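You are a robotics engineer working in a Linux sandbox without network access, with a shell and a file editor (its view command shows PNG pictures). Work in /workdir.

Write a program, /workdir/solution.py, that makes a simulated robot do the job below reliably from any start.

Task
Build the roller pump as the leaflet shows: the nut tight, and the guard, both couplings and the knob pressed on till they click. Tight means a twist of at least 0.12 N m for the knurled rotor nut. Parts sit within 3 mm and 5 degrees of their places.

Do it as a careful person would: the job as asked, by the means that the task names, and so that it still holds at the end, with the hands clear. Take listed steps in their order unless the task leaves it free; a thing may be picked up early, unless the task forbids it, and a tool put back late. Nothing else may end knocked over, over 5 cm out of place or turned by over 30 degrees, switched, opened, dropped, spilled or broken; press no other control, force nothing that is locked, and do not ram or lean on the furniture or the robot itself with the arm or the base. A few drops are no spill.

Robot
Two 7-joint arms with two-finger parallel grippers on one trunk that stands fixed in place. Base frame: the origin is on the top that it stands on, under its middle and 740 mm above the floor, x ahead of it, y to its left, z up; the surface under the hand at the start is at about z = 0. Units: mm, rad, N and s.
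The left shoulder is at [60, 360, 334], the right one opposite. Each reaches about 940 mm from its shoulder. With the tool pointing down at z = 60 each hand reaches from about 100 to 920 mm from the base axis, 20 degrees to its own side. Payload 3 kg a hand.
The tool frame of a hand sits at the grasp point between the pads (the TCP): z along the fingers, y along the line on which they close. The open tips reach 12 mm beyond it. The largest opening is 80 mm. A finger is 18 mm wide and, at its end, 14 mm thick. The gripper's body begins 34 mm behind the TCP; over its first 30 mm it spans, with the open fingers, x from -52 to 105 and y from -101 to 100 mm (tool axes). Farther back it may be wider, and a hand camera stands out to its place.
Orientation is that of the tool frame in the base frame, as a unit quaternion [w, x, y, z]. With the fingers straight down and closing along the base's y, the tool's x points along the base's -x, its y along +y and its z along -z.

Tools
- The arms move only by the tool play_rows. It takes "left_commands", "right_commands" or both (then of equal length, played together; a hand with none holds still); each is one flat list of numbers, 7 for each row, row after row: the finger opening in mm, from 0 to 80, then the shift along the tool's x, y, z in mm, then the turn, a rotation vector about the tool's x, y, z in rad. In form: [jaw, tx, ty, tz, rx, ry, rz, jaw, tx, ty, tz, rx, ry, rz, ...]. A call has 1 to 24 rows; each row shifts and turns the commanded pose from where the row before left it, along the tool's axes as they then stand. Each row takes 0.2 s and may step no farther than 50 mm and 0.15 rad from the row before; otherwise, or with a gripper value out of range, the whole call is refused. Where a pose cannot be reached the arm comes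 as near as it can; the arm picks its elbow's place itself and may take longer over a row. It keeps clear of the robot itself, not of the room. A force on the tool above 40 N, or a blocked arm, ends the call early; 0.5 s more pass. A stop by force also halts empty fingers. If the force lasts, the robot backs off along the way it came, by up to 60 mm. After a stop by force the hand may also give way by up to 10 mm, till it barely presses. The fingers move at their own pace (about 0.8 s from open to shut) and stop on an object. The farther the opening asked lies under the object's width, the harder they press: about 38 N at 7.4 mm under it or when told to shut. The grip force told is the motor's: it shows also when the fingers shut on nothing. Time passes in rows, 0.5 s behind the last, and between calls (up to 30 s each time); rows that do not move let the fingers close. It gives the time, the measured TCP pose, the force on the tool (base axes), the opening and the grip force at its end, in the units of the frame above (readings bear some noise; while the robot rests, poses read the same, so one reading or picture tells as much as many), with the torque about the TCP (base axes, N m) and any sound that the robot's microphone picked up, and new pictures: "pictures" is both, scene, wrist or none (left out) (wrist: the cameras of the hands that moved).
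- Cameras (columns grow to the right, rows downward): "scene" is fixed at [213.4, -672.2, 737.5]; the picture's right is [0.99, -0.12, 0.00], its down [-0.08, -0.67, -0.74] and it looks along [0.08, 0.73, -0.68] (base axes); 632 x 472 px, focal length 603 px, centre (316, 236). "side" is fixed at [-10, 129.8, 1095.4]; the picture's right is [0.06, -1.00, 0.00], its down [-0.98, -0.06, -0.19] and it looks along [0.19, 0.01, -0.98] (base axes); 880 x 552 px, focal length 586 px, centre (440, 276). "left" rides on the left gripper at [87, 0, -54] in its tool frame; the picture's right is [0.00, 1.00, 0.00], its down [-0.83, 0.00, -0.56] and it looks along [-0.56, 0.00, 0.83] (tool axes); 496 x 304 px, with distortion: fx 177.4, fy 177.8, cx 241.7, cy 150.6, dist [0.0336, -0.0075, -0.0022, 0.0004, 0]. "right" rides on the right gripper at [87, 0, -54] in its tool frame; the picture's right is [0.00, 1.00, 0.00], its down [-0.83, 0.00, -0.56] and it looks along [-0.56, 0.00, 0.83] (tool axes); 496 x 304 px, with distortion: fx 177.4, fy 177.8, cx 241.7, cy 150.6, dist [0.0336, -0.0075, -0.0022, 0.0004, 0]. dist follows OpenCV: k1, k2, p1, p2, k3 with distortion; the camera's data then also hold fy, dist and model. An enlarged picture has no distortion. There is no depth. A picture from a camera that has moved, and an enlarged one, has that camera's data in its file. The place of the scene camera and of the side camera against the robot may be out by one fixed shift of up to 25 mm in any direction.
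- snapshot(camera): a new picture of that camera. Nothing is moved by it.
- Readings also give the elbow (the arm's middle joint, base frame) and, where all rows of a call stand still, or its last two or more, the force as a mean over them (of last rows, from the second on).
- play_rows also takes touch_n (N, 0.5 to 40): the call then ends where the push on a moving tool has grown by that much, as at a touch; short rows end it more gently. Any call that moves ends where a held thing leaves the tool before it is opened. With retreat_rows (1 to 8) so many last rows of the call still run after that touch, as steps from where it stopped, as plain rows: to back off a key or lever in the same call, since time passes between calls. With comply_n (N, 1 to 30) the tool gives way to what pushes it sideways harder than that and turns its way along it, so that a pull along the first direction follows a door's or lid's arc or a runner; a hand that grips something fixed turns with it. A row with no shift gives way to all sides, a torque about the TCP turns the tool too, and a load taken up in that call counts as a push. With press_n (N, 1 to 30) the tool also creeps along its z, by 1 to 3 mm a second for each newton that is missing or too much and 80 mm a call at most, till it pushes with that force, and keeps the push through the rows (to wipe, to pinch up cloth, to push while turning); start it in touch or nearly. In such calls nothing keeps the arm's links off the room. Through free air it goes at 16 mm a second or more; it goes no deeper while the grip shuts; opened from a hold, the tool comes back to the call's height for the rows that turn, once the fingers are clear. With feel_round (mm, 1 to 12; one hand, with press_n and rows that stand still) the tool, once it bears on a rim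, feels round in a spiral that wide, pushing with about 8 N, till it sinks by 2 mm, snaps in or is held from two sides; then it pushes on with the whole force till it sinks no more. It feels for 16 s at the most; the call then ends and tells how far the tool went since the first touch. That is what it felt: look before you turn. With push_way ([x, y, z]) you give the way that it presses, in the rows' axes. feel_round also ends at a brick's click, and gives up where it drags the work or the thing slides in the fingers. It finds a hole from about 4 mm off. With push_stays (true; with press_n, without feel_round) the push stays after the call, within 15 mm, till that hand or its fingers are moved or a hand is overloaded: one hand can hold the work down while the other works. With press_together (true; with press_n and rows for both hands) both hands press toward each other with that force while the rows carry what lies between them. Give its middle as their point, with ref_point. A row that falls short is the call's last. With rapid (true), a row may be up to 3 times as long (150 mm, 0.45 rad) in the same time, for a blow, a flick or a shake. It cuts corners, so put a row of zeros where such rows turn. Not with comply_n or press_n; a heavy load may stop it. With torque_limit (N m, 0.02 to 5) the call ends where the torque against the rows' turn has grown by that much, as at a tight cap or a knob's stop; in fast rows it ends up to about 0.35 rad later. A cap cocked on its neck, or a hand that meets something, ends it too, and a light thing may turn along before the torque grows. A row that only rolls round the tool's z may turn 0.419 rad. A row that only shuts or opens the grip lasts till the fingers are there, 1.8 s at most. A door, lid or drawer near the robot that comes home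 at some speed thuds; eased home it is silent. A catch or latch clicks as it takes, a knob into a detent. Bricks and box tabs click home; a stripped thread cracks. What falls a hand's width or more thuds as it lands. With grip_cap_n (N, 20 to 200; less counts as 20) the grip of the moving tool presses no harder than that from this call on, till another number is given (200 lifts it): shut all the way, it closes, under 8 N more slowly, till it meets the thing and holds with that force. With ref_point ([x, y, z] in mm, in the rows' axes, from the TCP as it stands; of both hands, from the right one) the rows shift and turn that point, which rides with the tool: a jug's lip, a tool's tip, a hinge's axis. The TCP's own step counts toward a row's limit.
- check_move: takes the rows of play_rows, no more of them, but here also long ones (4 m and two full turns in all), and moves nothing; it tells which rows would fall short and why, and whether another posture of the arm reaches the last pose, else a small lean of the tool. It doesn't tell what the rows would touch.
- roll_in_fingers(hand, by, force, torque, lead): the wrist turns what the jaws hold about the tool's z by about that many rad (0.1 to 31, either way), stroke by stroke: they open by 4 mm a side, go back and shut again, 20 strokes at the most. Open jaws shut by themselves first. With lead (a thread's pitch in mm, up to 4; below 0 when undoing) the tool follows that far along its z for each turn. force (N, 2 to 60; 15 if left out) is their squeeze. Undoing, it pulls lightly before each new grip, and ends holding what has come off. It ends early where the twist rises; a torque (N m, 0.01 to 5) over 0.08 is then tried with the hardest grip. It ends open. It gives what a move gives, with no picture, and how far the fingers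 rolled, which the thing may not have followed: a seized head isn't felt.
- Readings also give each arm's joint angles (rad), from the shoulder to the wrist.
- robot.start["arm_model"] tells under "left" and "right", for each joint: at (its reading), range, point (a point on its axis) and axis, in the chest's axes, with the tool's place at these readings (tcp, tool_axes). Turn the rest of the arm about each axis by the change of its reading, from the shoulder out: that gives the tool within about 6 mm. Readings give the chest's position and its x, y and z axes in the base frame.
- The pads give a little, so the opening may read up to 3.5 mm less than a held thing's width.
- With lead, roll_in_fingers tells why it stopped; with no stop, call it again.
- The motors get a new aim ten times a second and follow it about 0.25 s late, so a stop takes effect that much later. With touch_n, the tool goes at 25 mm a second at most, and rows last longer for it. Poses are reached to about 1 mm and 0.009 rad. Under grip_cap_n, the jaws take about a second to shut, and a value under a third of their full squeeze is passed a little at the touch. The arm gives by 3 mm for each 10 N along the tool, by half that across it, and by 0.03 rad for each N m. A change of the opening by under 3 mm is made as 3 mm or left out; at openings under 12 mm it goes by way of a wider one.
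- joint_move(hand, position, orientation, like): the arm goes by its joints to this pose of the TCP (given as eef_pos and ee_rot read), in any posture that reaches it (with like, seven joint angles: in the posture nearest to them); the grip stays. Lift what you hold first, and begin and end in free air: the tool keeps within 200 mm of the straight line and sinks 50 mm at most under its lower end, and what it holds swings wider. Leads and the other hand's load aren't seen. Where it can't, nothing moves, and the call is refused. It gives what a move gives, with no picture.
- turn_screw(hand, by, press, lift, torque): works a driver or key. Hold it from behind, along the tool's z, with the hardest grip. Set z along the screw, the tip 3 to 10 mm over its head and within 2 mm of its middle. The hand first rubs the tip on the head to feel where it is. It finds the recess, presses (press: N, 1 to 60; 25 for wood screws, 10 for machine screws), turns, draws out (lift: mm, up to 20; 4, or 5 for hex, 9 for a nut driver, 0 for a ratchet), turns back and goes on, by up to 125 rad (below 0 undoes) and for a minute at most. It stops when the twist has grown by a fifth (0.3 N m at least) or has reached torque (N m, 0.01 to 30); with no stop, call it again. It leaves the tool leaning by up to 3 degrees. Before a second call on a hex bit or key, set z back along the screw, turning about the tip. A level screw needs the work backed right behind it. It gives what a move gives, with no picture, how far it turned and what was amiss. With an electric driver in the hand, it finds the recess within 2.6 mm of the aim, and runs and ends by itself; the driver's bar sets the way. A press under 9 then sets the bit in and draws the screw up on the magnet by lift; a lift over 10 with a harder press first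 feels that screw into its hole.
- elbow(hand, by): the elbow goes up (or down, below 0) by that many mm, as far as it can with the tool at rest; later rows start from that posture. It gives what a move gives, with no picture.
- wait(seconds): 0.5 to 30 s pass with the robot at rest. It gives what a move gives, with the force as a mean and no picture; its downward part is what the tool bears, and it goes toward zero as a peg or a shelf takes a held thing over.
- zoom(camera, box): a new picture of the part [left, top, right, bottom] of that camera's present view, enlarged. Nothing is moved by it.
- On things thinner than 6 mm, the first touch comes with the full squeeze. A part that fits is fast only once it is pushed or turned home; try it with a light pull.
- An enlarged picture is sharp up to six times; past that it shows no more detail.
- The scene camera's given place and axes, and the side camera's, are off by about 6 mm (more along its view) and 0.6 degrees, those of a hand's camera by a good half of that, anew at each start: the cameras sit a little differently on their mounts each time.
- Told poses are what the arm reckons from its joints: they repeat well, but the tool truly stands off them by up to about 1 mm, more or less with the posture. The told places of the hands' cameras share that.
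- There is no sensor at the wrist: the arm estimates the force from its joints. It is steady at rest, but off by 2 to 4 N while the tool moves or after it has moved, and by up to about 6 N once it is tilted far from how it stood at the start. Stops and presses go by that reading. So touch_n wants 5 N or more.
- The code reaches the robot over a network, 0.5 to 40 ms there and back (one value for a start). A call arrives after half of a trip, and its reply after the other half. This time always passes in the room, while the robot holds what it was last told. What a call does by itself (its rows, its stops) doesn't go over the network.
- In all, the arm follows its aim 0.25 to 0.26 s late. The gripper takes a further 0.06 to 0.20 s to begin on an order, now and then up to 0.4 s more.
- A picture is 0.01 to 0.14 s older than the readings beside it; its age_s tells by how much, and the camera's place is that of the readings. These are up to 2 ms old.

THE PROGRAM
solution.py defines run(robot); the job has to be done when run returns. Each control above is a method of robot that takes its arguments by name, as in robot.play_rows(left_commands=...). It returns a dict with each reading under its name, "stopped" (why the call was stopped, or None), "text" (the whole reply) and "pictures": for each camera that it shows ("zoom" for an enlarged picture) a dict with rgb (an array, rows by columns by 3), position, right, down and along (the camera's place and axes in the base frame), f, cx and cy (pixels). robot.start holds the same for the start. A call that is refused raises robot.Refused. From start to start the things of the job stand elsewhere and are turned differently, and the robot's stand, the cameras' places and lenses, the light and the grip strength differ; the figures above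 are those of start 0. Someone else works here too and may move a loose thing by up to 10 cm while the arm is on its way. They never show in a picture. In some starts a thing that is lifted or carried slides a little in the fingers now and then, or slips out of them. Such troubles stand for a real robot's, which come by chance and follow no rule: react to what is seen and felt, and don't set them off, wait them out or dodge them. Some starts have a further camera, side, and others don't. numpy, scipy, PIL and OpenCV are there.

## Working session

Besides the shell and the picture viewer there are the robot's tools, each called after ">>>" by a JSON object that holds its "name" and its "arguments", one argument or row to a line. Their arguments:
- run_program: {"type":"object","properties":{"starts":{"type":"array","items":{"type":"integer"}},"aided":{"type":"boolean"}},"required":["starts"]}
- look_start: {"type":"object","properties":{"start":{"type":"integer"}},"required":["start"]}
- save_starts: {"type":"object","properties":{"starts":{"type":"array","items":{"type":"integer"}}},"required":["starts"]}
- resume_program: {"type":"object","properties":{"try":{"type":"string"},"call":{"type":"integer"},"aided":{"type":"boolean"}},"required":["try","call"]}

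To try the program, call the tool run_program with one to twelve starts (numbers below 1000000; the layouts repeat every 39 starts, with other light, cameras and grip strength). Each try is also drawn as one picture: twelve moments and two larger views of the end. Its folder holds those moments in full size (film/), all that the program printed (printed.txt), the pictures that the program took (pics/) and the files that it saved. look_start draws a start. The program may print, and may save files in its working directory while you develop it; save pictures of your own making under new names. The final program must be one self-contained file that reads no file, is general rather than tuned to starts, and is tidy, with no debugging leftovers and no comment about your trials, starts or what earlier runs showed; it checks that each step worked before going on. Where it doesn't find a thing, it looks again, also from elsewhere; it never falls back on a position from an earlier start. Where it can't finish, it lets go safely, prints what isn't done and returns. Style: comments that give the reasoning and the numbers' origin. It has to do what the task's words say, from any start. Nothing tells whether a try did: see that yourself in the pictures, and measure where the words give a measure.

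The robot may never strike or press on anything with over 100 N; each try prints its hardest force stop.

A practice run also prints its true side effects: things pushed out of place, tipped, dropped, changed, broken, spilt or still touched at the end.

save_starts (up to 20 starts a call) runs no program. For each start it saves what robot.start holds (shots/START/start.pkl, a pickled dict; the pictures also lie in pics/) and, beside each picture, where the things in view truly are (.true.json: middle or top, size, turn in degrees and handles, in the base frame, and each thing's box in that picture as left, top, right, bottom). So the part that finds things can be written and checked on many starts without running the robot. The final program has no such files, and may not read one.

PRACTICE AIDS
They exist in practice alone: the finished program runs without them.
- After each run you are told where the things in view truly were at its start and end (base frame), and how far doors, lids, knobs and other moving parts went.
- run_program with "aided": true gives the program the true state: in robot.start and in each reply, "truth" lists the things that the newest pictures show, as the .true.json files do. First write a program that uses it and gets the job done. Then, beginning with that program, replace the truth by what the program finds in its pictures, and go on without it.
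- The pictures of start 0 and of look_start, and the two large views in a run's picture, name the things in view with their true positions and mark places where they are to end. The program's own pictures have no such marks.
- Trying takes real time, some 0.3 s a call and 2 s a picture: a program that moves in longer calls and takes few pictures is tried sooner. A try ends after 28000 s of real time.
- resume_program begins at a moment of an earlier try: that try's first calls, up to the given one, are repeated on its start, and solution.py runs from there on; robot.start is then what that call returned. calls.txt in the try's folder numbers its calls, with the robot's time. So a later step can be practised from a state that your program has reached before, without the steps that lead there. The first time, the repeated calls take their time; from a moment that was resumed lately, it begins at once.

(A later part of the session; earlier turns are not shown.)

```bash
cd /workdir && cat dev/layouts.py | head -40; cat dev/x_plans.py; cat dev/offline.py; cat dev/mock.py
```

```text
LAYOUTS = {0: ([('rotor', [[-0.407, -0.914, 0.0, 331.0], [0.914, -0.407, 0.0, 211.0], [0.0, 0.0, 1.0, 0.0], [0.0, 0.0, 0.0, 1.0]]), ('roller', [[-0.766, -0.643, 0.0, 493.0], [0.643, -0.766, 0.0, 401.0], [0.0, 0.0, 1.0, 0.0], [0.0, 0.0, 0.0, 1.0]]), ('roller', [[0.682, -0.731, 0.0, 240.0], [0.731, 0.682, 0.0, 258.0], [0.0, 0.0, 1.0, 0.0], [0.0, 0.0, 0.0, 1.0]]), ('roller', [[-0.695, 0.719, 0.0, 91.0], [-0.719, -0.695, 0.0, 52.0], [0.0, 0.0, 1.0, 0.0], [0.0, 0.0, 0.0, 1.0]]), ('roller', [[0.035, -0.999, 0.0, 289.0], [0.999, 0.035, 0.0, 275.0], [0.0, 0.0, 1.0, 0.0], [0.0, 0.0, 0.0, 1.0]]), ('plate', [[0.052, 0.999, 0.0, 193.0], [-0.999, 0.052, 0.0, 341.0], [0.0, 0.0, 1.0, 0.0], [0.0, 0.0, 0.0, 1.0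]]), ('cassette', [[0.53, 0.848, 0.0, 350.111], [-0.848, 0.53, 0.0, 84.025], [0.0, 0.0, 1.0, 0.0], [0.0, 0.0, 0.0, 1.0]]), ('nut', [[0.105, 0.995, 0.0, 438.0], [-0.995, 0.105, 0.0, 219.0], [0.0, 0.0, 1.0, 0.0], [0.0, 0.0, 0.0, 1.0]]), ('guard', [[-0.97, -0.242, 0.0, 249.0], [0.242, -0.97, 0.0, -219.0], [0.0, 0.0, 1.0, 0.0], [0.0, 0.0, 0.0, 1.0]]), ('inlet coupling', [[-0.0, -0.391, -0.921, 153.347], [0.0, -0.921, 0.391, 170.334], [-1.0, 0.0, 0.0, 8.45], [0.0, 0.0, 0.0, 1.0]]), ('outlet coupling', [[-0.0, 0.375, -0.927, 317.444], [-0.0, -0.927, -0.375, -68.568], [-1.0, 0.0, 0.0, 8.45], [0.0, 0.0, 0.0, 1.0]]), ('knob', [[0.669, -0.743, 0.0, 382.0], [0.743, 0.669, 0.0, -204.0], [0.0, 0.0, 1.0, 0.0], [0.0, 0.0, 0.0, 1.0]])], [[[0.462, -0.017, -0.887, 477.015], [0.008, 1.0, -0.015, 32.325], [0.887, 0.0, 0.462, 0.0], [0.0, 0.0, 0.0, 1.0]]], [240.0, 46.0]), 1: ([('rotor', [[-0.208, 0.978, 0.0, 177.0], [-0.978, -0.208, 0.0, -92.0], [0.0, 0.0, 1.0, 0.0], [0.0, 0.0, 0.0, 1.0]]), ('roller', [[0.53, -0.848, 0.0, 335.0], [0.848, 0.53, 0.0, 69.0], [0.0, 0.0, 1.0, 0.0], [0.0, 0.0, 0.0, 1.0]]), ('roller', [[-0.139, -0.99, 0.0, 300.0], [0.99, -0.139, 0.0, 221.0], [0.0, 0.0, 1.0, 0.0], [0.0, 0.0, 0.0, 1.0]]), ('roller', [[-0.956, -0.292, 0.0, 350.0], [0.292, -0.956, 0.0, 135.0], [0.0, 0.0, 1.0, 0.0], [0.0, 0.0, 0.0, 1.0]]), ('roller', [[0.999, 0.035, 0.0, 457.0], [-0.035, 0.999, 0.0, -5.0], [0.0, 0.0, 1.0, 0.0], [0.0, 0.0, 0.0, 1.0]]), ('plate', [[0.174, -0.985, 0.0, 202.0], [0.985, 0.174, 0.0, 64.0], [0.0, 0.0, 1.0, 0.0], [0.0, 0.0, 0.0, 1.0]]), ('cassette', [[0.934, 0.358, 0.0, 419.863], [-0.358, 0.934, 0.0, -193.341], [0.0, 0.0, 1.0, 0.0], [0.0, 0.0, 0.0, 1.0]]), ('nut', [[-0.276, 0.961, 0.0, 205.0], [-0.961, -0.276, 0.0, 5.0], [0.0, 0.0, 1.0, 0.0], [0.0, 0.0, 0.0, 1.0]]), ('guard', [[0.017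, 1.0, 0.0, 336.0], [-1.0, 0.017, 0.0, -361.0], [0.0, 0.0, 1.0, 0.0], [0.0, 0.0, 0.0, 1.0]]), ('inlet coupling', [[-0.0, -0.276, -0.961, 398.938], [0.0, -0.961, 0.276, -21.997], [-1.0, 0.0, 0.0, 8.45], [0.0, 0.0, 0.0, 1.0]]), ('outlet coupling', [[-0.0, -0.956, -0.292, 327.239], [0.0, -0.292, 0.956, -486.866], [-1.0, 0.0, 0.0, 8.45], [0.0, 0.0, 0.0, 1.0]]), ('knob', [[0.857, 0.515, 0.0, 247.0], [-0.515, 0.857, 0.0, -335.0], [0.0, 0.0, 1.0, 0.0], [0.0, 0.0, 0.0, 1.0]])], [[[0.462, 0.0, -0.887, 523.0], [0.0, 1.0, 0.0, -150.0], [0.887, 0.0, 0.462, 0.0], [0.0, 0.0, 0.0, 1.0]]], [272.0, -110.0]), 2: ([('rotor', [[-0.07, -0.998, 0.0, 492.0], [0.998, -0.07, 0.0, 146.0], [0.0, 0.0, 1.0, 0.0], [0.0, 0.0, 0.0, 1.0]]), ('roller', [[-0.53, -0.848, 0.0, 446.0], [0.848, -0.53, 0.0, 66.0], [0.0, 0.0, 1.0, 0.0], [0.0, 0.0, 0.0, 1.0]]), ('roller', [[0.515, 0.857, 0.0, 354.0], [-0.857, 0.515, 0.0, 48.0], [0.0, 0.0, 1.0, 0.0], [0.0, 0.0, 0.0, 1.0]]), ('roller', [[0.829, -0.559, 0.0, 242.0], [0.559, 0.829, 0.0, 61.0], [0.0, 0.0, 1.0, 0.0], [0.0, 0.0, 0.0, 1.0]]), ('roller', [[0.998, 0.07, 0.0, 398.0], [-0.07, 0.998, 0.0, 265.0], [0.0, 0.0, 1.0, 0.0], [0.0, 0.0, 0.0, 1.0]]), ('plate', [[0.423, 0.906, 0.0, 180.0], [-0.906, 0.423, 0.0, -54.0], [0.0, 0.0, 1.0, 0.0], [0.0, 0.0, 0.0, 1.0]]), ('cassette', [[0.695, -0.719, 0.0, 382.969], [0.719, 0.695, 0.0, -85.351], [0.0, 0.0, 1.0, 0.0], [0.0, 0.0, 0.0, 1.0]]), ('nut', [[0.07, 0.998, 0.0, 54.0], [-0.998, 0.07, 0.0, -105.0], [0.0, 0.0, 1.0, 0.0], [0.0, 0.0, 0.0, 1.0]]), ('guard', [[1.0, -0.017, 0.0, 359.0], [0.017, 1.0, 0.0, -339.0], [0.0, 0.0, 1.0, 0.0], [0.0, 0.0, 0.0, 1.0]]), ('inlet coupling', [[-0.0, -0.438, -0.899, 215.033], [0.0, -0.899, 0.438, -278.356], [-1.0, 0.0, 0.0, 8.45], [0.0, 0.0, 0.0, 1.0]]), ('outlet coupling', [[-0.0, -0.985, -0.174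, 505.518], [0.0, -0.174, 0.985, -521.28], [-1.0, 0.0, 0.0, 8.45], [0.0, 0.0, 0.0, 1.0]]), ('knob', [[-0.993, -0.122, 0.0, 327.0], [0.122, -0.993, 0.0, -468.0], [0.0, 0.0, 1.0, 0.0], [0.0, 0.0, 0.0, 1.0]])], [[[0.462, -0.035, -0.886, 521.058], [0.016, 0.999, -0.031, -182.35], [0.887, 0.0, 0.462, 0.0], [0.0, 0.0, 0.0, 1.0]]], [276.0, -94.0]), 3: ([('rotor', [[0.545, 0.839, 0.0, 114.0], [-0.839, 0.545, 0.0, 7.0], [0.0, 0.0, 1.0, 0.0], [0.0, 0.0, 0.0, 1.0]]), ('roller', [[0.225, 0.974, 0.0, 199.0], [-0.974, 0.225, 0.0, 129.0], [0.0, 0.0, 1.0, 0.0], [0.0, 0.0, 0.0, 1.0]]), ('roller', [[0.755, -0.656, 0.0, 418.0], [0.656, 0.755, 0.0, 81.0], [0.0, 0.0, 1.0, 0.0], [0.0, 0.0, 0.0, 1.0]]), ('roller', [[0.755, -0.656, 0.0, 146.0], [0.656, 0.755, 0.0, 72.0], [0.0, 0.0, 1.0, 0.0], [0.0, 0.0, 0.0, 1.0]]), ('roller', [[-0.921, -0.391, 0.0, 387.0], [0.391, -0.921, 0.0, 19.0], [0.0, 0.0, 1.0, 0.0], [0.0, 0.0, 0.0, 1.0]]), ('plate', [[0.707, 0.707, 0.0, 200.0], [-0.707, 0.707, 0.0, 285.0], [0.0, 0.0, 1.0, 0.0], [0.0, 0.0, 0.0, 1.0]]), ('cassette', [[0.875, 0.485, 0.0, 400.63], [-0.485, 0.875, 0.0, -101.697], [0.0, 0.0, 1.0, 0.0], [0.0, 0.0, 0.0, 1.0]]), ('nut', [[1.0, -0.017, 0.0, 145.0], [0.017, 1.0, 0.0, -79.0], [0.0, 0.0, 1.0, 0.0], [0.0, 0.0, 0.0, 1.0]]), ('guard', [[-0.755, -0.656, 0.0, 247.0], [0.656, -0.755, 0.0, -422.0], [0.0, 0.0, 1.0, 0.0], [0.0, 0.0, 0.0, 1.0]]), ('inlet coupling', [[-0.0, 0.951, -0.309, 347.481], [-0.0, -0.309, -0.951, 28.79], [-1.0, 0.0, 0.0, 8.45], [0.0, 0.0, 0.0, 1.0]]), ('outlet coupling', [[0.0, 0.809, 0.588, 249.477], [-0.0, 0.588, -0.809, -221.269], [-1.0, 0.0, 0.0, 8.45], [0.0, 0.0, 0.0, 1.0]]), ('knob', [[-0.94, 0.342, 0.0, 533.0], [-0.342, -0.94, 0.0, -247.0], [0.0, 0.0, 1.0, 0.0], [0.0, 0.0, 0.0, 1.0]])], [[[0.462, -0.035, -0.886, 519.058], [0.016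, 0.999, -0.031, 25.65], [0.887, 0.0, 0.462, 0.0], [0.0, 0.0, 0.0, 1.0]]], [272.0, -18.0]), 4: ([('rotor', [[0.974, 0.225, 0.0, 328.0], [-0.225, 0.974, 0.0, 338.0], [0.0, 0.0, 1.0, 0.0], [0.0, 0.0, 0.0, 1.0]]), ('roller', [[0.921, -0.391, 0.0, 262.0], [0.391, 0.921, 0.0, -116.0], [0.0, 0.0, 1.0, 0.0], [0.0, 0.0, 0.0, 1.0]]), ('roller', [[0.731, -0.682, 0.0, 146.0], [0.682, 0.731, 0.0, 272.0], [0.0, 0.0, 1.0, 0.0], [0.0, 0.0, 0.0, 1.0]]), ('roller', [[0.883, -0.469, 0.0, 348.0], [0.469, 0.883, 0.0, -176.0], [0.0, 0.0, 1.0, 0.0], [0.0, 0.0, 0.0, 1.0]]), ('roller', [[-0.921, -0.391, 0.0, 498.0], [0.391, -0.921, 0.0, 296.0], [0.0, 0.0, 1.0, 0.0], [0.0, 0.0, 0.0, 1.0]]), ('plate', [[-0.122, -0.993, 0.0, 341.0], [0.993, -0.122, 0.0, 223.0], [0.0, 0.0, 1.0, 0.0], [0.0, 0.0, 0.0, 1.0]]), ('cassette', [[0.656, 0.755, 0.0, 62.471], [-0.755, 0.656, 0.0, 153.811], [0.0, 0.0, 1.0, 0.0], [0.0, 0.0, 0.0, 1.0]]), ('nut', [[-0.982, -0.191, 0.0, 423.0], [0.191, -0.982, 0.0, 135.0], [0.0, 0.0, 1.0, 0.0], [0.0, 0.0, 0.0, 1.0]]), ('guard', [[0.087, -0.996, 0.0, 123.0], [0.996, 0.087, 0.0, -170.0], [0.0, 0.0, 1.0, 0.0], [0.0, 0.0, 0.0, 1.0]]), ('inlet coupling', [[-0.0, 0.927, -0.375, 460.432], [-0.0, -0.375, -0.927, -12.556], [-1.0, 0.0, 0.0, 8.45], [0.0, 0.0, 0.0, 1.0]]), ('outlet coupling', [[0.0, -0.857, 0.515, 115.532], [0.0, 0.515, 0.857, -30.429], [-1.0, 0.0, 0.0, 8.45], [0.0, 0.0, 0.0, 1.0]]), ('knob', [[0.999, 0.035, 0.0, 310.0], [-0.035, 0.999, 0.0, -130.0], [0.0, 0.0, 1.0, 0.0], [0.0, 0.0, 0.0, 1.0]])], [[[0.462, 0.035, -0.886, 502.058], [-0.016, 0.999, 0.031, -70.65], [0.887, 0.0, 0.462, 0.0], [0.0, 0.0, 0.0, 1.0]]], [268.0, 86.0]), 5: ([('rotor', [[-0.995, -0.105, 0.0, 208.0], [0.105, -0.995, 0.0, 169.0], [0.0, 0.0, 1.0, 0.0], [0.0, 0.0, 0.0, 1.0]]), ('roller', [[0.766, 0.643, 0.0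, 97.0], [-0.643, 0.766, 0.0, 21.0], [0.0, 0.0, 1.0, 0.0], [0.0, 0.0, 0.0, 1.0]]), ('roller', [[0.139, 0.99, 0.0, 488.0], [-0.99, 0.139, 0.0, 132.0], [0.0, 0.0, 1.0, 0.0], [0.0, 0.0, 0.0, 1.0]]), ('roller', [[-0.996, -0.087, 0.0, 247.0], [0.087, -0.996, 0.0, 13.0], [0.0, 0.0, 1.0, 0.0], [0.0, 0.0, 0.0, 1.0]]), ('roller', [[-0.777, 0.629, 0.0, 296.0], [-0.629, -0.777, 0.0, 35.0], [0.0, 0.0, 1.0, 0.0], [0.0, 0.0, 0.0, 1.0]]), ('plate', [[-0.961, 0.276, 0.0, 396.0], [-0.276, -0.961, 0.0, 110.0], [0.0, 0.0, 1.0, 0.0], [0.0, 0.0, 0.0, 1.0]]), ('cassette', [[-0.292, -0.956, 0.0, 435.801], [0.956, -0.292, 0.0, -33.432], [0.0, 0.0, 1.0, 0.0], [0.0, 0.0, 0.0, 1.0]]), ('nut', [[-0.616, 0.788, 0.0, 186.0], [-0.788, -0.616, 0.0, -28.0], [0.0, 0.0, 1.0, 0.0], [0.0, 0.0, 0.0, 1.0]]), ('guard', [[-0.292, -0.956, 0.0, 270.0], [0.956, -0.292, 0.0, -345.0], [0.0, 0.0, 1.0, 0.0], [0.0, 0.0, 0.0, 1.0]]), ('inlet coupling', [[-0.0, 0.156, -0.988, 412.321], [-0.0, -0.988, -0.156, -204.732], [-1.0, 0.0, 0.0, 8.45], [0.0, 0.0, 0.0, 1.0]]), ('outlet coupling', [[-0.0, 0.857, -0.515, 182.468], [-0.0, -0.515, -0.857, -349.571], [-1.0, 0.0, 0.0, 8.45], [0.0, 0.0, 0.0, 1.0]]), ('knob', [[-0.857, -0.515, 0.0, 465.0], [0.515, -0.857, 0.0, -372.0], [0.0, 0.0, 1.0, 0.0], [0.0, 0.0, 0.0, 1.0]])], [[[0.462, 0.0, -0.887, 528.0], [0.0, 1.0, 0.0, -142.0], [0.887, 0.0, 0.462, 0.0], [0.0, 0.0, 0.0, 1.0]]], [292.0, -126.0]), 6: ([('rotor', [[-0.342, 0.94, 0.0, 225.0], [-0.94, -0.342, 0.0, 383.0], [0.0, 0.0, 1.0, 0.0], [0.0, 0.0, 0.0, 1.0]]), ('roller', [[0.259, -0.966, 0.0, 250.0], [0.966, 0.259, 0.0, 133.0], [0.0, 0.0, 1.0, 0.0], [0.0, 0.0, 0.0, 1.0]]), ('roller', [[0.97, -0.242, 0.0, 140.0], [0.242, 0.97, 0.0, -20.0], [0.0, 0.0, 1.0, 0.0], [0.0, 0.0, 0.0, 1.0]]), ('roller', [[-0.996, -0.087, 0.0, 210.0], [0.087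, -0.996, 0.0, 82.0], [0.0, 0.0, 1.0, 0.0], [0.0, 0.0, 0.0, 1.0]]), ('roller', [[0.961, -0.276, 0.0, 449.0], [0.276, 0.961, 0.0, -179.0], [0.0, 0.0, 1.0, 0.0], [0.0, 0.0, 0.0, 1.0]]), ('plate', [[-0.998, 0.07, 0.0, 346.0], [-0.07, -0.998, 0.0, 131.0], [0.0, 0.0, 1.0, 0.0], [0.0, 0.0, 0.0, 1.0]]), ('cassette', [[-0.974, 0.225, 0.0, 428.667], [-0.225, -0.974, 0.0, 27.924], [0.0, 0.0, 1.0, 0.0], [0.0, 0.0, 0.0, 1.0]]), ('nut', [[-0.602, 0.799, 0.0, 292.0], [-0.799, -0.602, 0.0, 340.0], [0.0, 0.0, 1.0, 0.0], [0.0, 0.0, 0.0, 1.0]]), ('guard', [[-0.574, -0.819, 0.0, 111.0], [0.819, -0.574, 0.0, -158.0], [0.0, 0.0, 1.0, 0.0], [0.0, 0.0, 0.0, 1.0]]), ('inlet coupling', [[0.0, 0.515, 0.857, 401.571], [-0.0, 0.857, -0.515, -72.532], [-1.0, 0.0, 0.0, 8.45], [0.0, 0.0, 0.0, 1.0]]), ('outlet coupling', [[-0.0, 0.891, -0.454, 438.583], [-0.0, -0.454, -0.891, -224.08], [-1.0, 0.0, 0.0, 8.45], [0.0, 0.0, 0.0, 1.0]]), ('knob', [[-0.927, 0.375, 0.0, 342.0], [-0.375, -0.927, 0.0, -273.0], [0.0, 0.0, 1.0, 0.0], [0.0, 0.0, 0.0, 1.0]])], [[[0.462, 0.0, -0.887, 523.0], [0.0, 1.0, 0.0, -50.0], [0.887, 0.0, 0.462, 0.0], [0.0, 0.0, 0.0, 1.0]]], [272.0, -34.0]), 7: ([('rotor', [[-0.139, -0.99, 0.0, 117.0], [0.99, -0.139, 0.0, -49.0], [0.0, 0.0, 1.0, 0.0], [0.0, 0.0, 0.0, 1.0]]), ('roller', [[-0.755, 0.656, 0.0, 384.0], [-0.656, -0.755, 0.0, 52.0], [0.0, 0.0, 1.0, 0.0], [0.0, 0.0, 0.0, 1.0]]), ('roller', [[-0.883, -0.469, 0.0, 380.0], [0.469, -0.883, 0.0, 159.0], [0.0, 0.0, 1.0, 0.0], [0.0, 0.0, 0.0, 1.0]]), ('roller', [[0.035, -0.999, 0.0, 127.0], [0.999, 0.035, 0.0, 23.0], [0.0, 0.0, 1.0, 0.0], [0.0, 0.0, 0.0, 1.0]]), ('roller', [[-0.777, -0.629, 0.0, 367.0], [0.629, -0.777, 0.0, -16.0], [0.0, 0.0, 1.0, 0.0], [0.0, 0.0, 0.0, 1.0]]), ('plate', [[-0.602, 0.799, 0.0, 163.0], [-0.799, -0.602, 0.0, 166.0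], [0.0, 0.0, 1.0, 0.0], [0.0, 0.0, 0.0, 1.0]]), ('cassette', [[0.966, 0.259, 0.0, 394.443], [-0.259, 0.966, 0.0, -151.635], [0.0, 0.0, 1.0, 0.0], [0.0, 0.0, 0.0, 1.0]]), ('nut', [[-0.999, 0.052, 0.0, 228.0], [-0.052, -0.999, 0.0, 229.0], [0.0, 0.0, 1.0, 0.0], [0.0, 0.0, 0.0, 1.0]]), ('guard', [[-0.087, 0.996, 0.0, 227.0], [-0.996, -0.087, 0.0, -233.0], [0.0, 0.0, 1.0, 0.0], [0.0, 0.0, 0.0, 1.0]]), ('inlet coupling', [[0.0, 0.515, 0.857, 448.571], [-0.0, 0.857, -0.515, 102.468], [-1.0, 0.0, 0.0, 8.45], [0.0, 0.0, 0.0, 1.0]]), ('outlet coupling', [[0.0, -0.766, 0.643, 310.68], [0.0, 0.643, 0.766, 114.892], [-1.0, 0.0, 0.0, 8.45], [0.0, 0.0, 0.0, 1.0]]), ('knob', [[-0.469, 0.883, 0.0, 338.0], [-0.883, -0.469, 0.0, -280.0], [0.0, 0.0, 1.0, 0.0], [0.0, 0.0, 0.0, 1.0]])], [[[0.462, 0.0, -0.887, 523.0], [0.0, 1.0, 0.0, -50.0], [0.887, 0.0, 0.462, 0.0], [0.0, 0.0, 0.0, 1.0]]], [268.0, -14.0]), 8: ([('rotor', [[0.97, -0.242, 0.0, 161.0], [0.242, 0.97, 0.0, 52.0], [0.0, 0.0, 1.0, 0.0], [0.0, 0.0, 0.0, 1.0]]), ('roller', [[0.391, 0.921, 0.0, 254.0], [-0.921, 0.391, 0.0, 33.0], [0.0, 0.0, 1.0, 0.0], [0.0, 0.0, 0.0, 1.0]]), ('roller', [[-0.656, 0.755, 0.0, 278.0], [-0.755, -0.656, 0.0, -81.0], [0.0, 0.0, 1.0, 0.0], [0.0, 0.0, 0.0, 1.0]]), ('roller', [[0.906, -0.423, 0.0, 252.0], [0.423, 0.906, 0.0, 309.0], [0.0, 0.0, 1.0, 0.0], [0.0, 0.0, 0.0, 1.0]]), ('roller', [[-0.035, -0.999, 0.0, 291.0], [0.999, -0.035, 0.0, 181.0], [0.0, 0.0, 1.0, 0.0], [0.0, 0.0, 0.0, 1.0]]), ('plate', [[0.848, -0.53, 0.0, 361.0], [0.53, 0.848, 0.0, 225.0], [0.0, 0.0, 1.0, 0.0], [0.0, 0.0, 0.0, 1.0]]), ('cassette', [[-0.988, -0.156, 0.0, 304.84], [0.156, -0.988, 0.0, -204.034], [0.0, 0.0, 1.0, 0.0], [0.0, 0.0, 0.0, 1.0]]), ('nut', [[0.961, 0.276, 0.0, 11.0], [-0.276, 0.961, 0.0, 256.0], [0.0, 0.0, 1.0, 0.0],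 [0.0, 0.0, 0.0, 1.0]]), ('guard', [[-0.375, 0.927, 0.0, 202.0], [-0.927, -0.375, 0.0, -531.0], [0.0, 0.0, 1.0, 0.0], [0.0, 0.0, 0.0, 1.0]]), ('inlet coupling', [[0.0, -0.454, 0.891, 308.08], [0.0, 0.891, 0.454, -393.583], [-1.0, 0.0, 0.0, 8.45], [0.0, 0.0, 0.0, 1.0]]), ('outlet coupling', [[0.0, 0.5, 0.866, 293.443], [-0.0, 0.866, -0.5, 77.25], [-1.0, 0.0, 0.0, 8.45], [0.0, 0.0, 0.0, 1.0]]), ('knob', [[-0.883, -0.469, 0.0, 40.0], [0.469, -0.883, 0.0, -229.0], [0.0, 0.0, 1.0, 0.0], [0.0, 0.0, 0.0, 1.0]])], [[[0.462, 0.0, -0.887, 425.0], [0.0, 1.0, 0.0, -116.0], [0.887, 0.0, 0.462, 0.0], [0.0, 0.0, 0.0, 1.0]]], [180.0, -54.0]), 9: ([('rotor', [[-0.53, -0.848, 0.0, 465.0], [0.848, -0.53, 0.0, 164.0], [0.0, 0.0, 1.0, 0.0], [0.0, 0.0, 0.0, 1.0]]), ('roller', [[-0.978, -0.208, 0.0, 405.0], [0.208, -0.978, 0.0, -15.0], [0.0, 0.0, 1.0, 0.0], [0.0, 0.0, 0.0, 1.0]]), ('roller', [[-0.998, -0.07, 0.0, 382.0], [0.07, -0.998, 0.0, 54.0], [0.0, 0.0, 1.0, 0.0], [0.0, 0.0, 0.0, 1.0]]), ('roller', [[0.242, -0.97, 0.0, 461.0], [0.97, 0.242, 0.0, 78.0], [0.0, 0.0, 1.0, 0.0], [0.0, 0.0, 0.0, 1.0]]), ('roller', [[-0.743, 0.669, 0.0, 352.0], [-0.669, -0.743, 0.0, -24.0], [0.0, 0.0, 1.0, 0.0], [0.0, 0.0, 0.0, 1.0]]), ('plate', [[0.731, 0.682, 0.0, 172.0], [-0.682, 0.731, 0.0, 95.0], [0.0, 0.0, 1.0, 0.0], [0.0, 0.0, 0.0, 1.0]]), ('cassette', [[0.087, 0.996, 0.0, 424.867], [-0.996, 0.087, 0.0, -143.049], [0.0, 0.0, 1.0, 0.0], [0.0, 0.0, 0.0, 1.0]]), ('nut', [[0.292, -0.956, 0.0, 278.0], [0.956, 0.292, 0.0, 19.0], [0.0, 0.0, 1.0, 0.0], [0.0, 0.0, 0.0, 1.0]]), ('guard', [[-0.035, 0.999, 0.0, 175.0], [-0.999, -0.035, 0.0, -456.0], [0.0, 0.0, 1.0, 0.0], [0.0, 0.0, 0.0, 1.0]]), (< truncated 35870 characters >0, -50.0], [0.887, 0.0, 0.462, 0.0], [0.0, 0.0, 0.0, 1.0]]], [288.0, -18.0]), 33: ([('rotor',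 [[0.97, -0.242, 0.0, 343.0], [0.242, 0.97, 0.0, 287.0], [0.0, 0.0, 1.0, 0.0], [0.0, 0.0, 0.0, 1.0]]), ('roller', [[-0.946, -0.326, 0.0, 238.0], [0.326, -0.946, 0.0, 260.0], [0.0, 0.0, 1.0, 0.0], [0.0, 0.0, 0.0, 1.0]]), ('roller', [[0.656, 0.755, 0.0, 196.0], [-0.755, 0.656, 0.0, 344.0], [0.0, 0.0, 1.0, 0.0], [0.0, 0.0, 0.0, 1.0]]), ('roller', [[0.225, 0.974, 0.0, 320.0], [-0.974, 0.225, 0.0, 175.0], [0.0, 0.0, 1.0, 0.0], [0.0, 0.0, 0.0, 1.0]]), ('roller', [[-0.035, -0.999, 0.0, 302.0], [0.999, -0.035, 0.0, 418.0], [0.0, 0.0, 1.0, 0.0], [0.0, 0.0, 0.0, 1.0]]), ('plate', [[-0.139, -0.99, 0.0, 500.0], [0.99, -0.139, 0.0, 360.0], [0.0, 0.0, 1.0, 0.0], [0.0, 0.0, 0.0, 1.0]]), ('cassette', [[0.052, 0.999, 0.0, 427.32], [-0.999, 0.052, 0.0, 60.982], [0.0, 0.0, 1.0, 0.0], [0.0, 0.0, 0.0, 1.0]]), ('nut', [[0.545, -0.839, 0.0, 412.0], [0.839, 0.545, 0.0, 219.0], [0.0, 0.0, 1.0, 0.0], [0.0, 0.0, 0.0, 1.0]]), ('guard', [[-0.156, 0.988, 0.0, 405.0], [-0.988, -0.156, 0.0, -157.0], [0.0, 0.0, 1.0, 0.0], [0.0, 0.0, 0.0, 1.0]]), ('inlet coupling', [[-0.0, -0.407, -0.914, 526.246], [0.0, -0.914, 0.407, -281.898], [-1.0, 0.0, 0.0, 8.45], [0.0, 0.0, 0.0, 1.0]]), ('outlet coupling', [[0.0, 0.309, 0.951, 246.21], [-0.0, 0.951, -0.309, -109.519], [-1.0, 0.0, 0.0, 8.45], [0.0, 0.0, 0.0, 1.0]]), ('knob', [[-0.545, 0.839, 0.0, 354.0], [-0.839, -0.545, 0.0, -271.0], [0.0, 0.0, 1.0, 0.0], [0.0, 0.0, 0.0, 1.0]])], [[[0.462, -0.035, -0.886, 521.058], [0.016, 0.999, -0.031, 27.65], [0.887, 0.0, 0.462, 0.0], [0.0, 0.0, 0.0, 1.0]]], [288.0, 66.0]), 34: ([('rotor', [[0.035, 0.999, 0.0, 459.0], [-0.999, 0.035, 0.0, 340.0], [0.0, 0.0, 1.0, 0.0], [0.0, 0.0, 0.0, 1.0]]), ('roller', [[0.998, 0.07, 0.0, 392.0], [-0.07, 0.998, 0.0, -226.0], [0.0, 0.0, 1.0, 0.0], [0.0, 0.0, 0.0, 1.0]]), ('roller', [[0.961, -0.276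, 0.0, 213.0], [0.276, 0.961, 0.0, 274.0], [0.0, 0.0, 1.0, 0.0], [0.0, 0.0, 0.0, 1.0]]), ('roller', [[0.225, -0.974, 0.0, 117.0], [0.974, 0.225, 0.0, -22.0], [0.0, 0.0, 1.0, 0.0], [0.0, 0.0, 0.0, 1.0]]), ('roller', [[-0.927, 0.375, 0.0, 424.0], [-0.375, -0.927, 0.0, 61.0], [0.0, 0.0, 1.0, 0.0], [0.0, 0.0, 0.0, 1.0]]), ('plate', [[0.602, 0.799, 0.0, 321.0], [-0.799, 0.602, 0.0, 153.0], [0.0, 0.0, 1.0, 0.0], [0.0, 0.0, 0.0, 1.0]]), ('cassette', [[0.035, 0.999, 0.0, 429.546], [-0.999, 0.035, 0.0, -30.008], [0.0, 0.0, 1.0, 0.0], [0.0, 0.0, 0.0, 1.0]]), ('nut', [[-0.391, 0.921, 0.0, 272.0], [-0.921, -0.391, 0.0, 319.0], [0.0, 0.0, 1.0, 0.0], [0.0, 0.0, 0.0, 1.0]]), ('guard', [[-0.656, 0.755, 0.0, 376.0], [-0.755, -0.656, 0.0, -381.0], [0.0, 0.0, 1.0, 0.0], [0.0, 0.0, 0.0, 1.0]]), ('inlet coupling', [[-0.0, 0.139, -0.99, 273.359], [-0.0, -0.99, -0.139, -274.982], [-1.0, 0.0, 0.0, 8.45], [0.0, 0.0, 0.0, 1.0]]), ('outlet coupling', [[-0.0, -0.242, -0.97, 365.069], [0.0, -0.97, 0.242, -75.508], [-1.0, 0.0, 0.0, 8.45], [0.0, 0.0, 0.0, 1.0]]), ('knob', [[-0.934, 0.358, 0.0, 292.0], [-0.358, -0.934, 0.0, -232.0], [0.0, 0.0, 1.0, 0.0], [0.0, 0.0, 0.0, 1.0]])], [[[0.462, 0.017, -0.887, 516.015], [-0.008, 1.0, 0.015, -37.325], [0.887, 0.0, 0.462, 0.0], [0.0, 0.0, 0.0, 1.0]]], [252.0, -18.0]), 35: ([('rotor', [[-0.087, 0.996, 0.0, 145.0], [-0.996, -0.087, 0.0, 199.0], [0.0, 0.0, 1.0, 0.0], [0.0, 0.0, 0.0, 1.0]]), ('roller', [[0.629, 0.777, 0.0, 76.0], [-0.777, 0.629, 0.0, 162.0], [0.0, 0.0, 1.0, 0.0], [0.0, 0.0, 0.0, 1.0]]), ('roller', [[0.97, -0.242, 0.0, 215.0], [0.242, 0.97, 0.0, 311.0], [0.0, 0.0, 1.0, 0.0], [0.0, 0.0, 0.0, 1.0]]), ('roller', [[-0.602, 0.799, 0.0, 209.0], [-0.799, -0.602, 0.0, 249.0], [0.0, 0.0, 1.0, 0.0], [0.0, 0.0, 0.0, 1.0]]), ('roller', [[-0.731, -0.682, 0.0, 215.0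], [0.682, -0.731, 0.0, 193.0], [0.0, 0.0, 1.0, 0.0], [0.0, 0.0, 0.0, 1.0]]), ('plate', [[0.616, 0.788, 0.0, 346.0], [-0.788, 0.616, 0.0, 304.0], [0.0, 0.0, 1.0, 0.0], [0.0, 0.0, 0.0, 1.0]]), ('cassette', [[0.105, 0.995, 0.0, 301.641], [-0.995, 0.105, 0.0, -53.071], [0.0, 0.0, 1.0, 0.0], [0.0, 0.0, 0.0, 1.0]]), ('nut', [[-0.899, -0.438, 0.0, 218.0], [0.438, -0.899, 0.0, 142.0], [0.0, 0.0, 1.0, 0.0], [0.0, 0.0, 0.0, 1.0]]), ('guard', [[0.035, -0.999, 0.0, 65.0], [0.999, 0.035, 0.0, -158.0], [0.0, 0.0, 1.0, 0.0], [0.0, 0.0, 0.0, 1.0]]), ('inlet coupling', [[0.0, -0.485, 0.875, 239.318], [0.0, 0.875, 0.485, -254.03], [-1.0, 0.0, 0.0, 8.45], [0.0, 0.0, 0.0, 1.0]]), ('outlet coupling', [[-0.0, -0.087, -0.996, 217.445], [0.0, -0.996, 0.087, -155.264], [-1.0, 0.0, 0.0, 8.45], [0.0, 0.0, 0.0, 1.0]]), ('knob', [[-0.94, -0.342, 0.0, 156.0], [0.342, -0.94, 0.0, -189.0], [0.0, 0.0, 1.0, 0.0], [0.0, 0.0, 0.0, 1.0]])], [[[0.461, 0.07, -0.885, 418.234], [-0.032, 0.998, 0.062, -32.303], [0.887, 0.0, 0.462, 0.0], [0.0, 0.0, 0.0, 1.0]]], [200.0, 26.0]), 36: ([('rotor', [[-0.961, -0.276, 0.0, 288.0], [0.276, -0.961, 0.0, 256.0], [0.0, 0.0, 1.0, 0.0], [0.0, 0.0, 0.0, 1.0]]), ('roller', [[-0.342, 0.94, 0.0, 92.0], [-0.94, -0.342, 0.0, 145.0], [0.0, 0.0, 1.0, 0.0], [0.0, 0.0, 0.0, 1.0]]), ('roller', [[0.719, 0.695, 0.0, 149.0], [-0.695, 0.719, 0.0, 71.0], [0.0, 0.0, 1.0, 0.0], [0.0, 0.0, 0.0, 1.0]]), ('roller', [[0.866, 0.5, 0.0, 385.0], [-0.5, 0.866, 0.0, -153.0], [0.0, 0.0, 1.0, 0.0], [0.0, 0.0, 0.0, 1.0]]), ('roller', [[-0.961, 0.276, 0.0, 474.0], [-0.276, -0.961, 0.0, -135.0], [0.0, 0.0, 1.0, 0.0], [0.0, 0.0, 0.0, 1.0]]), ('plate', [[0.656, -0.755, 0.0, 152.0], [0.755, 0.656, 0.0, -98.0], [0.0, 0.0, 1.0, 0.0], [0.0, 0.0, 0.0, 1.0]]), ('cassette', [[0.53, -0.848, 0.0, 381.111], [0.848, 0.53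, 0.0, 96.975], [0.0, 0.0, 1.0, 0.0], [0.0, 0.0, 0.0, 1.0]]), ('nut', [[0.643, 0.766, 0.0, 465.0], [-0.766, 0.643, 0.0, 241.0], [0.0, 0.0, 1.0, 0.0], [0.0, 0.0, 0.0, 1.0]]), ('guard', [[0.998, -0.07, 0.0, 264.0], [0.07, 0.998, 0.0, -268.0], [0.0, 0.0, 1.0, 0.0], [0.0, 0.0, 0.0, 1.0]]), ('inlet coupling', [[0.0, -0.995, 0.105, 398.484], [0.0, 0.105, 0.995, -223.421], [-1.0, 0.0, 0.0, 8.45], [0.0, 0.0, 0.0, 1.0]]), ('outlet coupling', [[0.0, 0.961, 0.276, 202.003], [-0.0, 0.276, -0.961, -152.062], [-1.0, 0.0, 0.0, 8.45], [0.0, 0.0, 0.0, 1.0]]), ('knob', [[-0.087, 0.996, 0.0, 475.0], [-0.996, -0.087, 0.0, -244.0], [0.0, 0.0, 1.0, 0.0], [0.0, 0.0, 0.0, 1.0]])], [[[0.462, 0.017, -0.887, 528.015], [-0.008, 1.0, 0.015, -127.325], [0.887, 0.0, 0.462, 0.0], [0.0, 0.0, 0.0, 1.0]]], [268.0, -22.0]), 37: ([('rotor', [[0.588, 0.809, 0.0, 345.0], [-0.809, 0.588, 0.0, 226.0], [0.0, 0.0, 1.0, 0.0], [0.0, 0.0, 0.0, 1.0]]), ('roller', [[-0.891, 0.454, 0.0, 457.0], [-0.454, -0.891, 0.0, 356.0], [0.0, 0.0, 1.0, 0.0], [0.0, 0.0, 0.0, 1.0]]), ('roller', [[0.309, 0.951, 0.0, 412.0], [-0.951, 0.309, 0.0, 54.0], [0.0, 0.0, 1.0, 0.0], [0.0, 0.0, 0.0, 1.0]]), ('roller', [[0.927, 0.375, 0.0, 458.0], [-0.375, 0.927, 0.0, 288.0], [0.0, 0.0, 1.0, 0.0], [0.0, 0.0, 0.0, 1.0]]), ('roller', [[0.602, 0.799, 0.0, 219.0], [-0.799, 0.602, 0.0, 104.0], [0.0, 0.0, 1.0, 0.0], [0.0, 0.0, 0.0, 1.0]]), ('plate', [[-0.391, -0.921, 0.0, 305.0], [0.921, -0.391, 0.0, 313.0], [0.0, 0.0, 1.0, 0.0], [0.0, 0.0, 0.0, 1.0]]), ('cassette', [[-0.052, 0.999, 0.0, 421.68], [-0.999, -0.052, 0.0, -39.018], [0.0, 0.0, 1.0, 0.0], [0.0, 0.0, 0.0, 1.0]]), ('nut', [[-0.276, -0.961, 0.0, 336.0], [0.961, -0.276, 0.0, 89.0], [0.0, 0.0, 1.0, 0.0], [0.0, 0.0, 0.0, 1.0]]), ('guard', [[0.99, 0.139, 0.0, 396.0], [-0.139, 0.99, 0.0, -255.0], [0.0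, 0.0, 1.0, 0.0], [0.0, 0.0, 0.0, 1.0]]), ('inlet coupling', [[0.0, 0.559, 0.829, 339.979], [-0.0, 0.829, -0.559, -395.892], [-1.0, 0.0, 0.0, 8.45], [0.0, 0.0, 0.0, 1.0]]), ('outlet coupling', [[-0.0, 0.719, -0.695, 220.073], [-0.0, -0.695, -0.719, -162.57], [-1.0, 0.0, 0.0, 8.45], [0.0, 0.0, 0.0, 1.0]]), ('knob', [[-0.5, 0.866, 0.0, 440.0], [-0.866, -0.5, 0.0, -154.0], [0.0, 0.0, 1.0, 0.0], [0.0, 0.0, 0.0, 1.0]])], [[[0.461, 0.052, -0.886, 502.132], [-0.024, 0.999, 0.046, 33.024], [0.887, 0.0, 0.462, 0.0], [0.0, 0.0, 0.0, 1.0]]], [264.0, -46.0]), 38: ([('rotor', [[0.5, -0.866, 0.0, 93.0], [0.866, 0.5, 0.0, -37.0], [0.0, 0.0, 1.0, 0.0], [0.0, 0.0, 0.0, 1.0]]), ('roller', [[0.407, -0.914, 0.0, 170.0], [0.914, 0.407, 0.0, 23.0], [0.0, 0.0, 1.0, 0.0], [0.0, 0.0, 0.0, 1.0]]), ('roller', [[-0.978, 0.208, 0.0, 369.0], [-0.208, -0.978, 0.0, -103.0], [0.0, 0.0, 1.0, 0.0], [0.0, 0.0, 0.0, 1.0]]), ('roller', [[0.857, 0.515, 0.0, 328.0], [-0.515, 0.857, 0.0, 114.0], [0.0, 0.0, 1.0, 0.0], [0.0, 0.0, 0.0, 1.0]]), ('roller', [[0.208, -0.978, 0.0, 112.0], [0.978, 0.208, 0.0, 207.0], [0.0, 0.0, 1.0, 0.0], [0.0, 0.0, 0.0, 1.0]]), ('plate', [[-0.914, 0.407, 0.0, 319.0], [-0.407, -0.914, 0.0, 253.0], [0.0, 0.0, 1.0, 0.0], [0.0, 0.0, 0.0, 1.0]]), ('cassette', [[0.017, -1.0, 0.0, 452.773], [1.0, 0.017, 0.0, -60.998], [0.0, 0.0, 1.0, 0.0], [0.0, 0.0, 0.0, 1.0]]), ('nut', [[-0.996, -0.087, 0.0, 472.0], [0.087, -0.996, 0.0, 89.0], [0.0, 0.0, 1.0, 0.0], [0.0, 0.0, 0.0, 1.0]]), ('guard', [[0.588, 0.809, 0.0, 235.0], [-0.809, 0.588, 0.0, -237.0], [0.0, 0.0, 1.0, 0.0], [0.0, 0.0, 0.0, 1.0]]), ('inlet coupling', [[-0.0, 0.731, -0.682, 510.889], [-0.0, -0.682, -0.731, -348.395], [-1.0, 0.0, 0.0, 8.45], [0.0, 0.0, 0.0, 1.0]]), ('outlet coupling', [[0.0, 0.469, 0.883, 347.197], [-0.0, 0.883, -0.469, -321.193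], [-1.0, 0.0, 0.0, 8.45], [0.0, 0.0, 0.0, 1.0]]), ('knob', [[0.225, 0.974, 0.0, 433.0], [-0.974, 0.225, 0.0, -165.0], [0.0, 0.0, 1.0, 0.0], [0.0, 0.0, 0.0, 1.0]])], [[[0.462, 0.0, -0.887, 523.0], [0.0, 1.0, 0.0, -63.0], [0.887, 0.0, 0.462, 0.0], [0.0, 0.0, 0.0, 1.0]]], [304.0, -30.0])}
def plan_layouts(job, which):
    for arm in job.arms: arm.swing(parking(arm))
    kinds = {k.name: k for k in PARTS}; global note
    real, last = note, []
    note = lambda *a: (last.append(a), real(*a) if 'refused' in a[0] else 0)
    P = job.floor.reshape(-1, 3)
    job.bare = np.minimum(gap(ROBOT, P + 4 * UP), 300).reshape(job.floor.shape[:2])
    class Done(Exception): pass
    for s in which:
        things, leaflets, (x, y) = LAYOUTS[s]
        job.loose = [Thing(kinds[n], np.array(p)) for n, p in things]; job.fixed = [wall(np.array(leaflets))] + [(LEAFLET, np.array(p)) for p in leaflets]
        job.base = {a: upright(x, y, 46, -np.pi / 2) for a in job.arms}; job.built = [Thing(base, pose())]; line = []
        for step in STEPS:
            cands = [t for t in job.loose if t.kind is step.kind]
            if cands:
                thing = cands[0]; t0 = time.time(); where = f'{step.kind.name[:3]}({thing.middle[0]:.0f},{thing.middle[1]:.0f})'
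                if not job.direct_plan(thing, step):
                    def pick(plan): raise Done(plan)
                    job.pick = pick
                    try: job.fetch(thing)
                    except Done as d:
                        p = d.args[0]; tilt = np.arcsin((thing.place @ p.grip.tool)[2, 0])
                        line.append(f'{where} {p.arm.side[0]} w{p.grip.width:.0f}{"R" * p.grip.rough} t{tilt:.2f} g{p.grip.cost:.1f} k{last[-1][2]}' + ' TIP' * bool(abs(lean(p.goal) - lean(thing.place)) > 0.5))
                    except Mishap: line.append(f'{where} FAIL {last[-1][1]}')
                job.loose.remove(thing)
            job.built.append(Thing(step.kind, job.part_of_pump(step.host).place @ shift(*step.seat)))
        real(s, '; '.join(line))
def run(robot):
    job = Job(Proxy(robot))
    k = [425, 644, 616, 621].index(int(robot.start['left_eef_pos'][0]))
    plan_layouts(job, STATE.get('which', range(39))[k::STATE.get('ways', 4)])
"""exec: a Job from the truth of a start, with a robot that reaches everything."""
exec(open('/workdir/dev/lib.py').read())
from mock import Mock
NAMES = {'pump rotor': rotor, 'nylon roller': roller, 'rotor plate': plate, 'knurled rotor nut': nut, 'hose cassette': cassette, 'rotor guard': guard,
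         'speed knob': knob, 'inlet coupling': inlet, 'outlet coupling': outlet}
def true_things(start):
    out = []
    for th in truth(start):
        k = NAMES.get(th['name'])
        if not k: continue
        x, y, z = th['centre']; p = upright(x, y, 0, np.radians(th['yaw']))
        if k is cassette: p = p @ shift(-13)
        if k in (inlet, outlet): p = p @ shift(-4.5) @ k.rests[0]
        out.append(Thing(k, p))
    return out
def true_leaflets(start):
    return [(LEAFLET, upright(*th['centre'][:2], 0, np.radians(th['yaw'] + 90)) @ shift(-96) @ LEAFLET_LEAN) for th in truth(start) if 'leaflet' in th['name']]
def restore(run, k):
    state = pickle.load(open(f'/workdir/runs/{run}/state{k:02d}.pkl', 'rb')); job = Job(Mock(int(run.split('start')[1]) % 39)); kinds = {k.name: k for k in [base, *PARTS]}
    job.fixed = [wall(state['fixed'])] + [(LEAFLET, p) for p in state['fixed']]
    job.loose, job.built = ([Thing(kinds[n], p, s) for n, p, s in state[key]] for key in ('loose', 'built'))
    for arm, b, a in zip(job.arms, state['base'], state['arms']):
        job.base[arm] = b; arm.camera.mount, arm.camera.told, arm.aim, arm.jaw = a['mount'], a['told'], a['aim'], a['jaw']
    job.bare = state.get('bare')
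    return job
"""Smoke test: perfect motion, blank pictures."""
import pickle, numpy as np, runpy, os, sys, tempfile
from scipy.spatial.transform import Rotation as Rot
class Refused(Exception): pass
class Mock:
    Refused=Refused
    def __init__(s,n=0):
        s.start=pickle.load(open(f'/workdir/shots/{n}/start.pkl','rb')); s.st={k:v for k,v in s.start.items() if k!='pictures'}; s.n=0
        import json; s.start['truth']=json.load(open(f'/workdir/shots/{n}/pics/000_side.true.json'))['things']
    def R(s,h): w,x,y,z=s.st[h+'_ee_rot']; return Rot.from_quat([x,y,z,w]).as_matrix()
    def play_rows(s,pictures='none',**kw):
        s.n+=1
        for h in('left','right'):
            if h+'_commands' in kw:
                rows=np.reshape(kw[h+'_commands'],(-1,7)); assert 1<=len(rows)<=24
                p=np.array(s.st[h+'_eef_pos']); R=s.R(h)
                for r in rows:
                    assert np.linalg.norm(r[1:4])<=50 and (np.linalg.norm(r[4:])<=0.15 or abs(r[4])+abs(r[5])<1e-9 and abs(r[6])<=0.419) and 0<=r[0]<=80,r
                    p=p+R@r[1:4]; R=R@Rot.from_rotvec(r[4:]).as_matrix()
                q=Rot.from_matrix(R).as_quat(); s.st[h+'_eef_pos']=list(p); s.st[h+'_ee_rot']=[q[3],*q[:3]]; s.st[h+'_gripper_width']=rows[-1,0]
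        return dict(s.st,pictures={},text='',stopped=None)
    def check_move(s,**kw): return dict(text='every row is in reach')
    def joint_move(s,**kw): return dict(s.st,pictures={},text='',stopped=None)
    def wait(s,**kw): return dict(s.st,pictures={},text='',stopped=None)
    def zoom(s,camera,box):
        assert 0<=box[0]<box[2]<=496 and 0<=box[1]<box[3]<=304,box
        R=s.R(camera); k=496/(box[2]-box[0])
        return dict(text='',pictures=dict(zoom=dict(rgb=np.random.randint(100,104,(305,496,3)).astype(np.uint8),position=s.st[camera+'_eef_pos']+R@[87,0,-54],right=R@[0,1,0],down=R@[-.827,0,-.562],along=R@[-.562,0,.827],f=177*k,cx=(242-box[0])*k,cy=(151-box[1])*k)))
if __name__=='__main__':
    g=runpy.run_path('/workdir/solution.py'); os.chdir(tempfile.mkdtemp()); m=Mock(int(sys.argv[1]) if sys.argv[1:] else 0); g['run'](m); print('mock ok',m.n)
```

```bash
cd /workdir; grep -h "robot's body" runs/035_*/log.txt runs/037*/log.txt runs/038*/log.txt | cut -c1-260 | head -8; grep -h "#[0-9]* " runs/03[4-9]*/log.txt | sed -E 's/^\[[^]]*\] +#[0-9]+ //; s/\[[-0-9., ]+\]//g; s/[-0-9.]+/N/g' | cut -c1-130 | sort | uniq -c | sort -rn | head -40; tail -5 runs/038_start19/log.txt | cut -c1-200
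```

```text
[421s v37]     #202 play_rows [30.7, 187.7, 91.1] stop 2 (right hand): the arm was blocked (arm near the robot's body)
[422s v37]     #203 play_rows [30.4, 190.2, 81.4] stop 4 (right hand): the arm was blocked (arm near the robot's body)
[427s v37]     #205 play_rows [30.3, 190.9, 245.7] right hand out of reach, approached as far as the arm can: row 3 (row 3: the arm would meet the robot's body; short by 15.0 mm and 0.0 rad)
[1256s v141]     #542 play_rows [55.8, 185.5, 127.7] stop 13 (right hand): the arm was blocked (arm near the robot's body)
[1765s v214]     #719 play_rows [308.3, 570.3, 101.5] left hand out of reach, approached as far as the arm can: row 1 (row 1: the arm would meet the robot's body; short by 4.0 mm and 0.0 rad)
[1767s v214]     #720 play_rows [309.1, 570.7, 102.5] left hand out of reach, approached as far as the arm can: row 1 (row 1: the arm would meet the robot's body; short by 39.0 mm and 0.0 rad)
[1002s v82]     #454 roll_in_fingers [278.1, 173.2, 99.6] stopped: the arm was blocked (arm near the robot's body) | fingers rolled: 3.316 | strokes: 2
[1532s v132]     #698 play_rows [242.4, -99.5, 150.2] right hand out of reach, approached as far as the arm can: row 1 (row 1: the arm would meet the robot's body; short by 10.0 mm and 0.0 rad)
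     46 play_rows  stop N (right hand): touch
     30 play_rows  stop N (left hand): touch
     30 play_rows  heard: snap
     17 roll_in_fingers  fingers rolled: N | strokes: N
      9 roll_in_fingers  fingers rolled: N | strokes: N | stopped: the twist at the wrist rose to the torque asked for
      7 play_rows  left hand out of reach, approached as far as the arm can: row N (row N: the arm would meet the other arm; short by N mm
      6 play_rows  stop N (right hand): the arm was blocked (arm near the robot's body)
      4 play_rows  the left tool went since the first touch:  | stop N (left hand): it sank and bears again, or is held from two sides
      4 play_rows  right hand out of reach, approached as far as the arm can: row N (row N: the arm would meet the other arm; short by N m
      3 play_rows  stop N (right hand): the held thing left the tool
      3 play_rows  right hand out of reach, approached as far as the arm can: row N (row N: joint N, N at its end (N is at the shoulder); 
      3 play_rows  left hand out of reach, approached as far as the arm can: row N (row N: the arm is stretched; short by N mm and N rad)
      2 play_rows  right hand out of reach, approached as far as the arm can: row N (row N: the arm would meet the robot's body; short by 
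      2 play_rows  right hand out of reach, approached as far as the arm can: row N (row N: joint N at its end (N is at the shoulder); sho
      2 play_rows  left hand out of reach, approached as far as the arm can: row N (row N: the arm would meet the robot's body; short by N
      1 roll_in_fingers  stopped: the force on the tool passed its limit at N N (the readings are from after the stop) | fingers rolled: N
      1 roll_in_fingers  stopped: the arm was blocked | fingers rolled: N | strokes: N
      1 roll_in_fingers  stopped: the arm was blocked (arm near the robot's body) | fingers rolled: N | strokes: N
      1 play_rows  the right tool went since the first touch:  | stop N (right hand): it sank and bears again, or is held from two sides
      1 play_rows  the left tool went since the first touch: 
      1 play_rows  stop N (right hand): the force on the tool passed its limit at N N (the readings are from after the stop)
      1 play_rows  stop N (left hand): the held thing left the tool
      1 play_rows  stop N (left hand): the force on the tool passed its limit at N N (the readings are from after the stop) (hand on the o
      1 play_rows  right hand out of reach, approached as far as the arm can: row N (row N: the arm is stretched; short by N mm and N rad)
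      1 play_rows  left hand out of reach, approached as far as the arm can: row N (row N: joint N at its end (N is at the shoulder); shor
      1 play_rows  heard: thud | stop N (right hand): the held thing left the tool
[6s v0] fine every row is in reach
[7s v0] elbow -40 [219.1, -174.0, 550.2] [0.616, 0.654, 0.813, 2.272, -1.635, 0.209, 0.984] 
[10s v0] [ 24.7 204.7  18.4] [238.0, -131.1, 484.0] [0.723, 0.894, 0.724, 2.1, -1.895, 0.271, 1.15] None
[11s v0] elbow -40 [290.9, -155.1, 440.0] [0.508, 1.08, 0.942, 2.135, -1.943, 0.487, 1.016] 
[14s v0] [ 25.7 204.7  17.9] [290.9, -155.1, 440.0] [0.508, 1.079, 0.935, 2.133, -1.934, 0.473, 1.012] None
```

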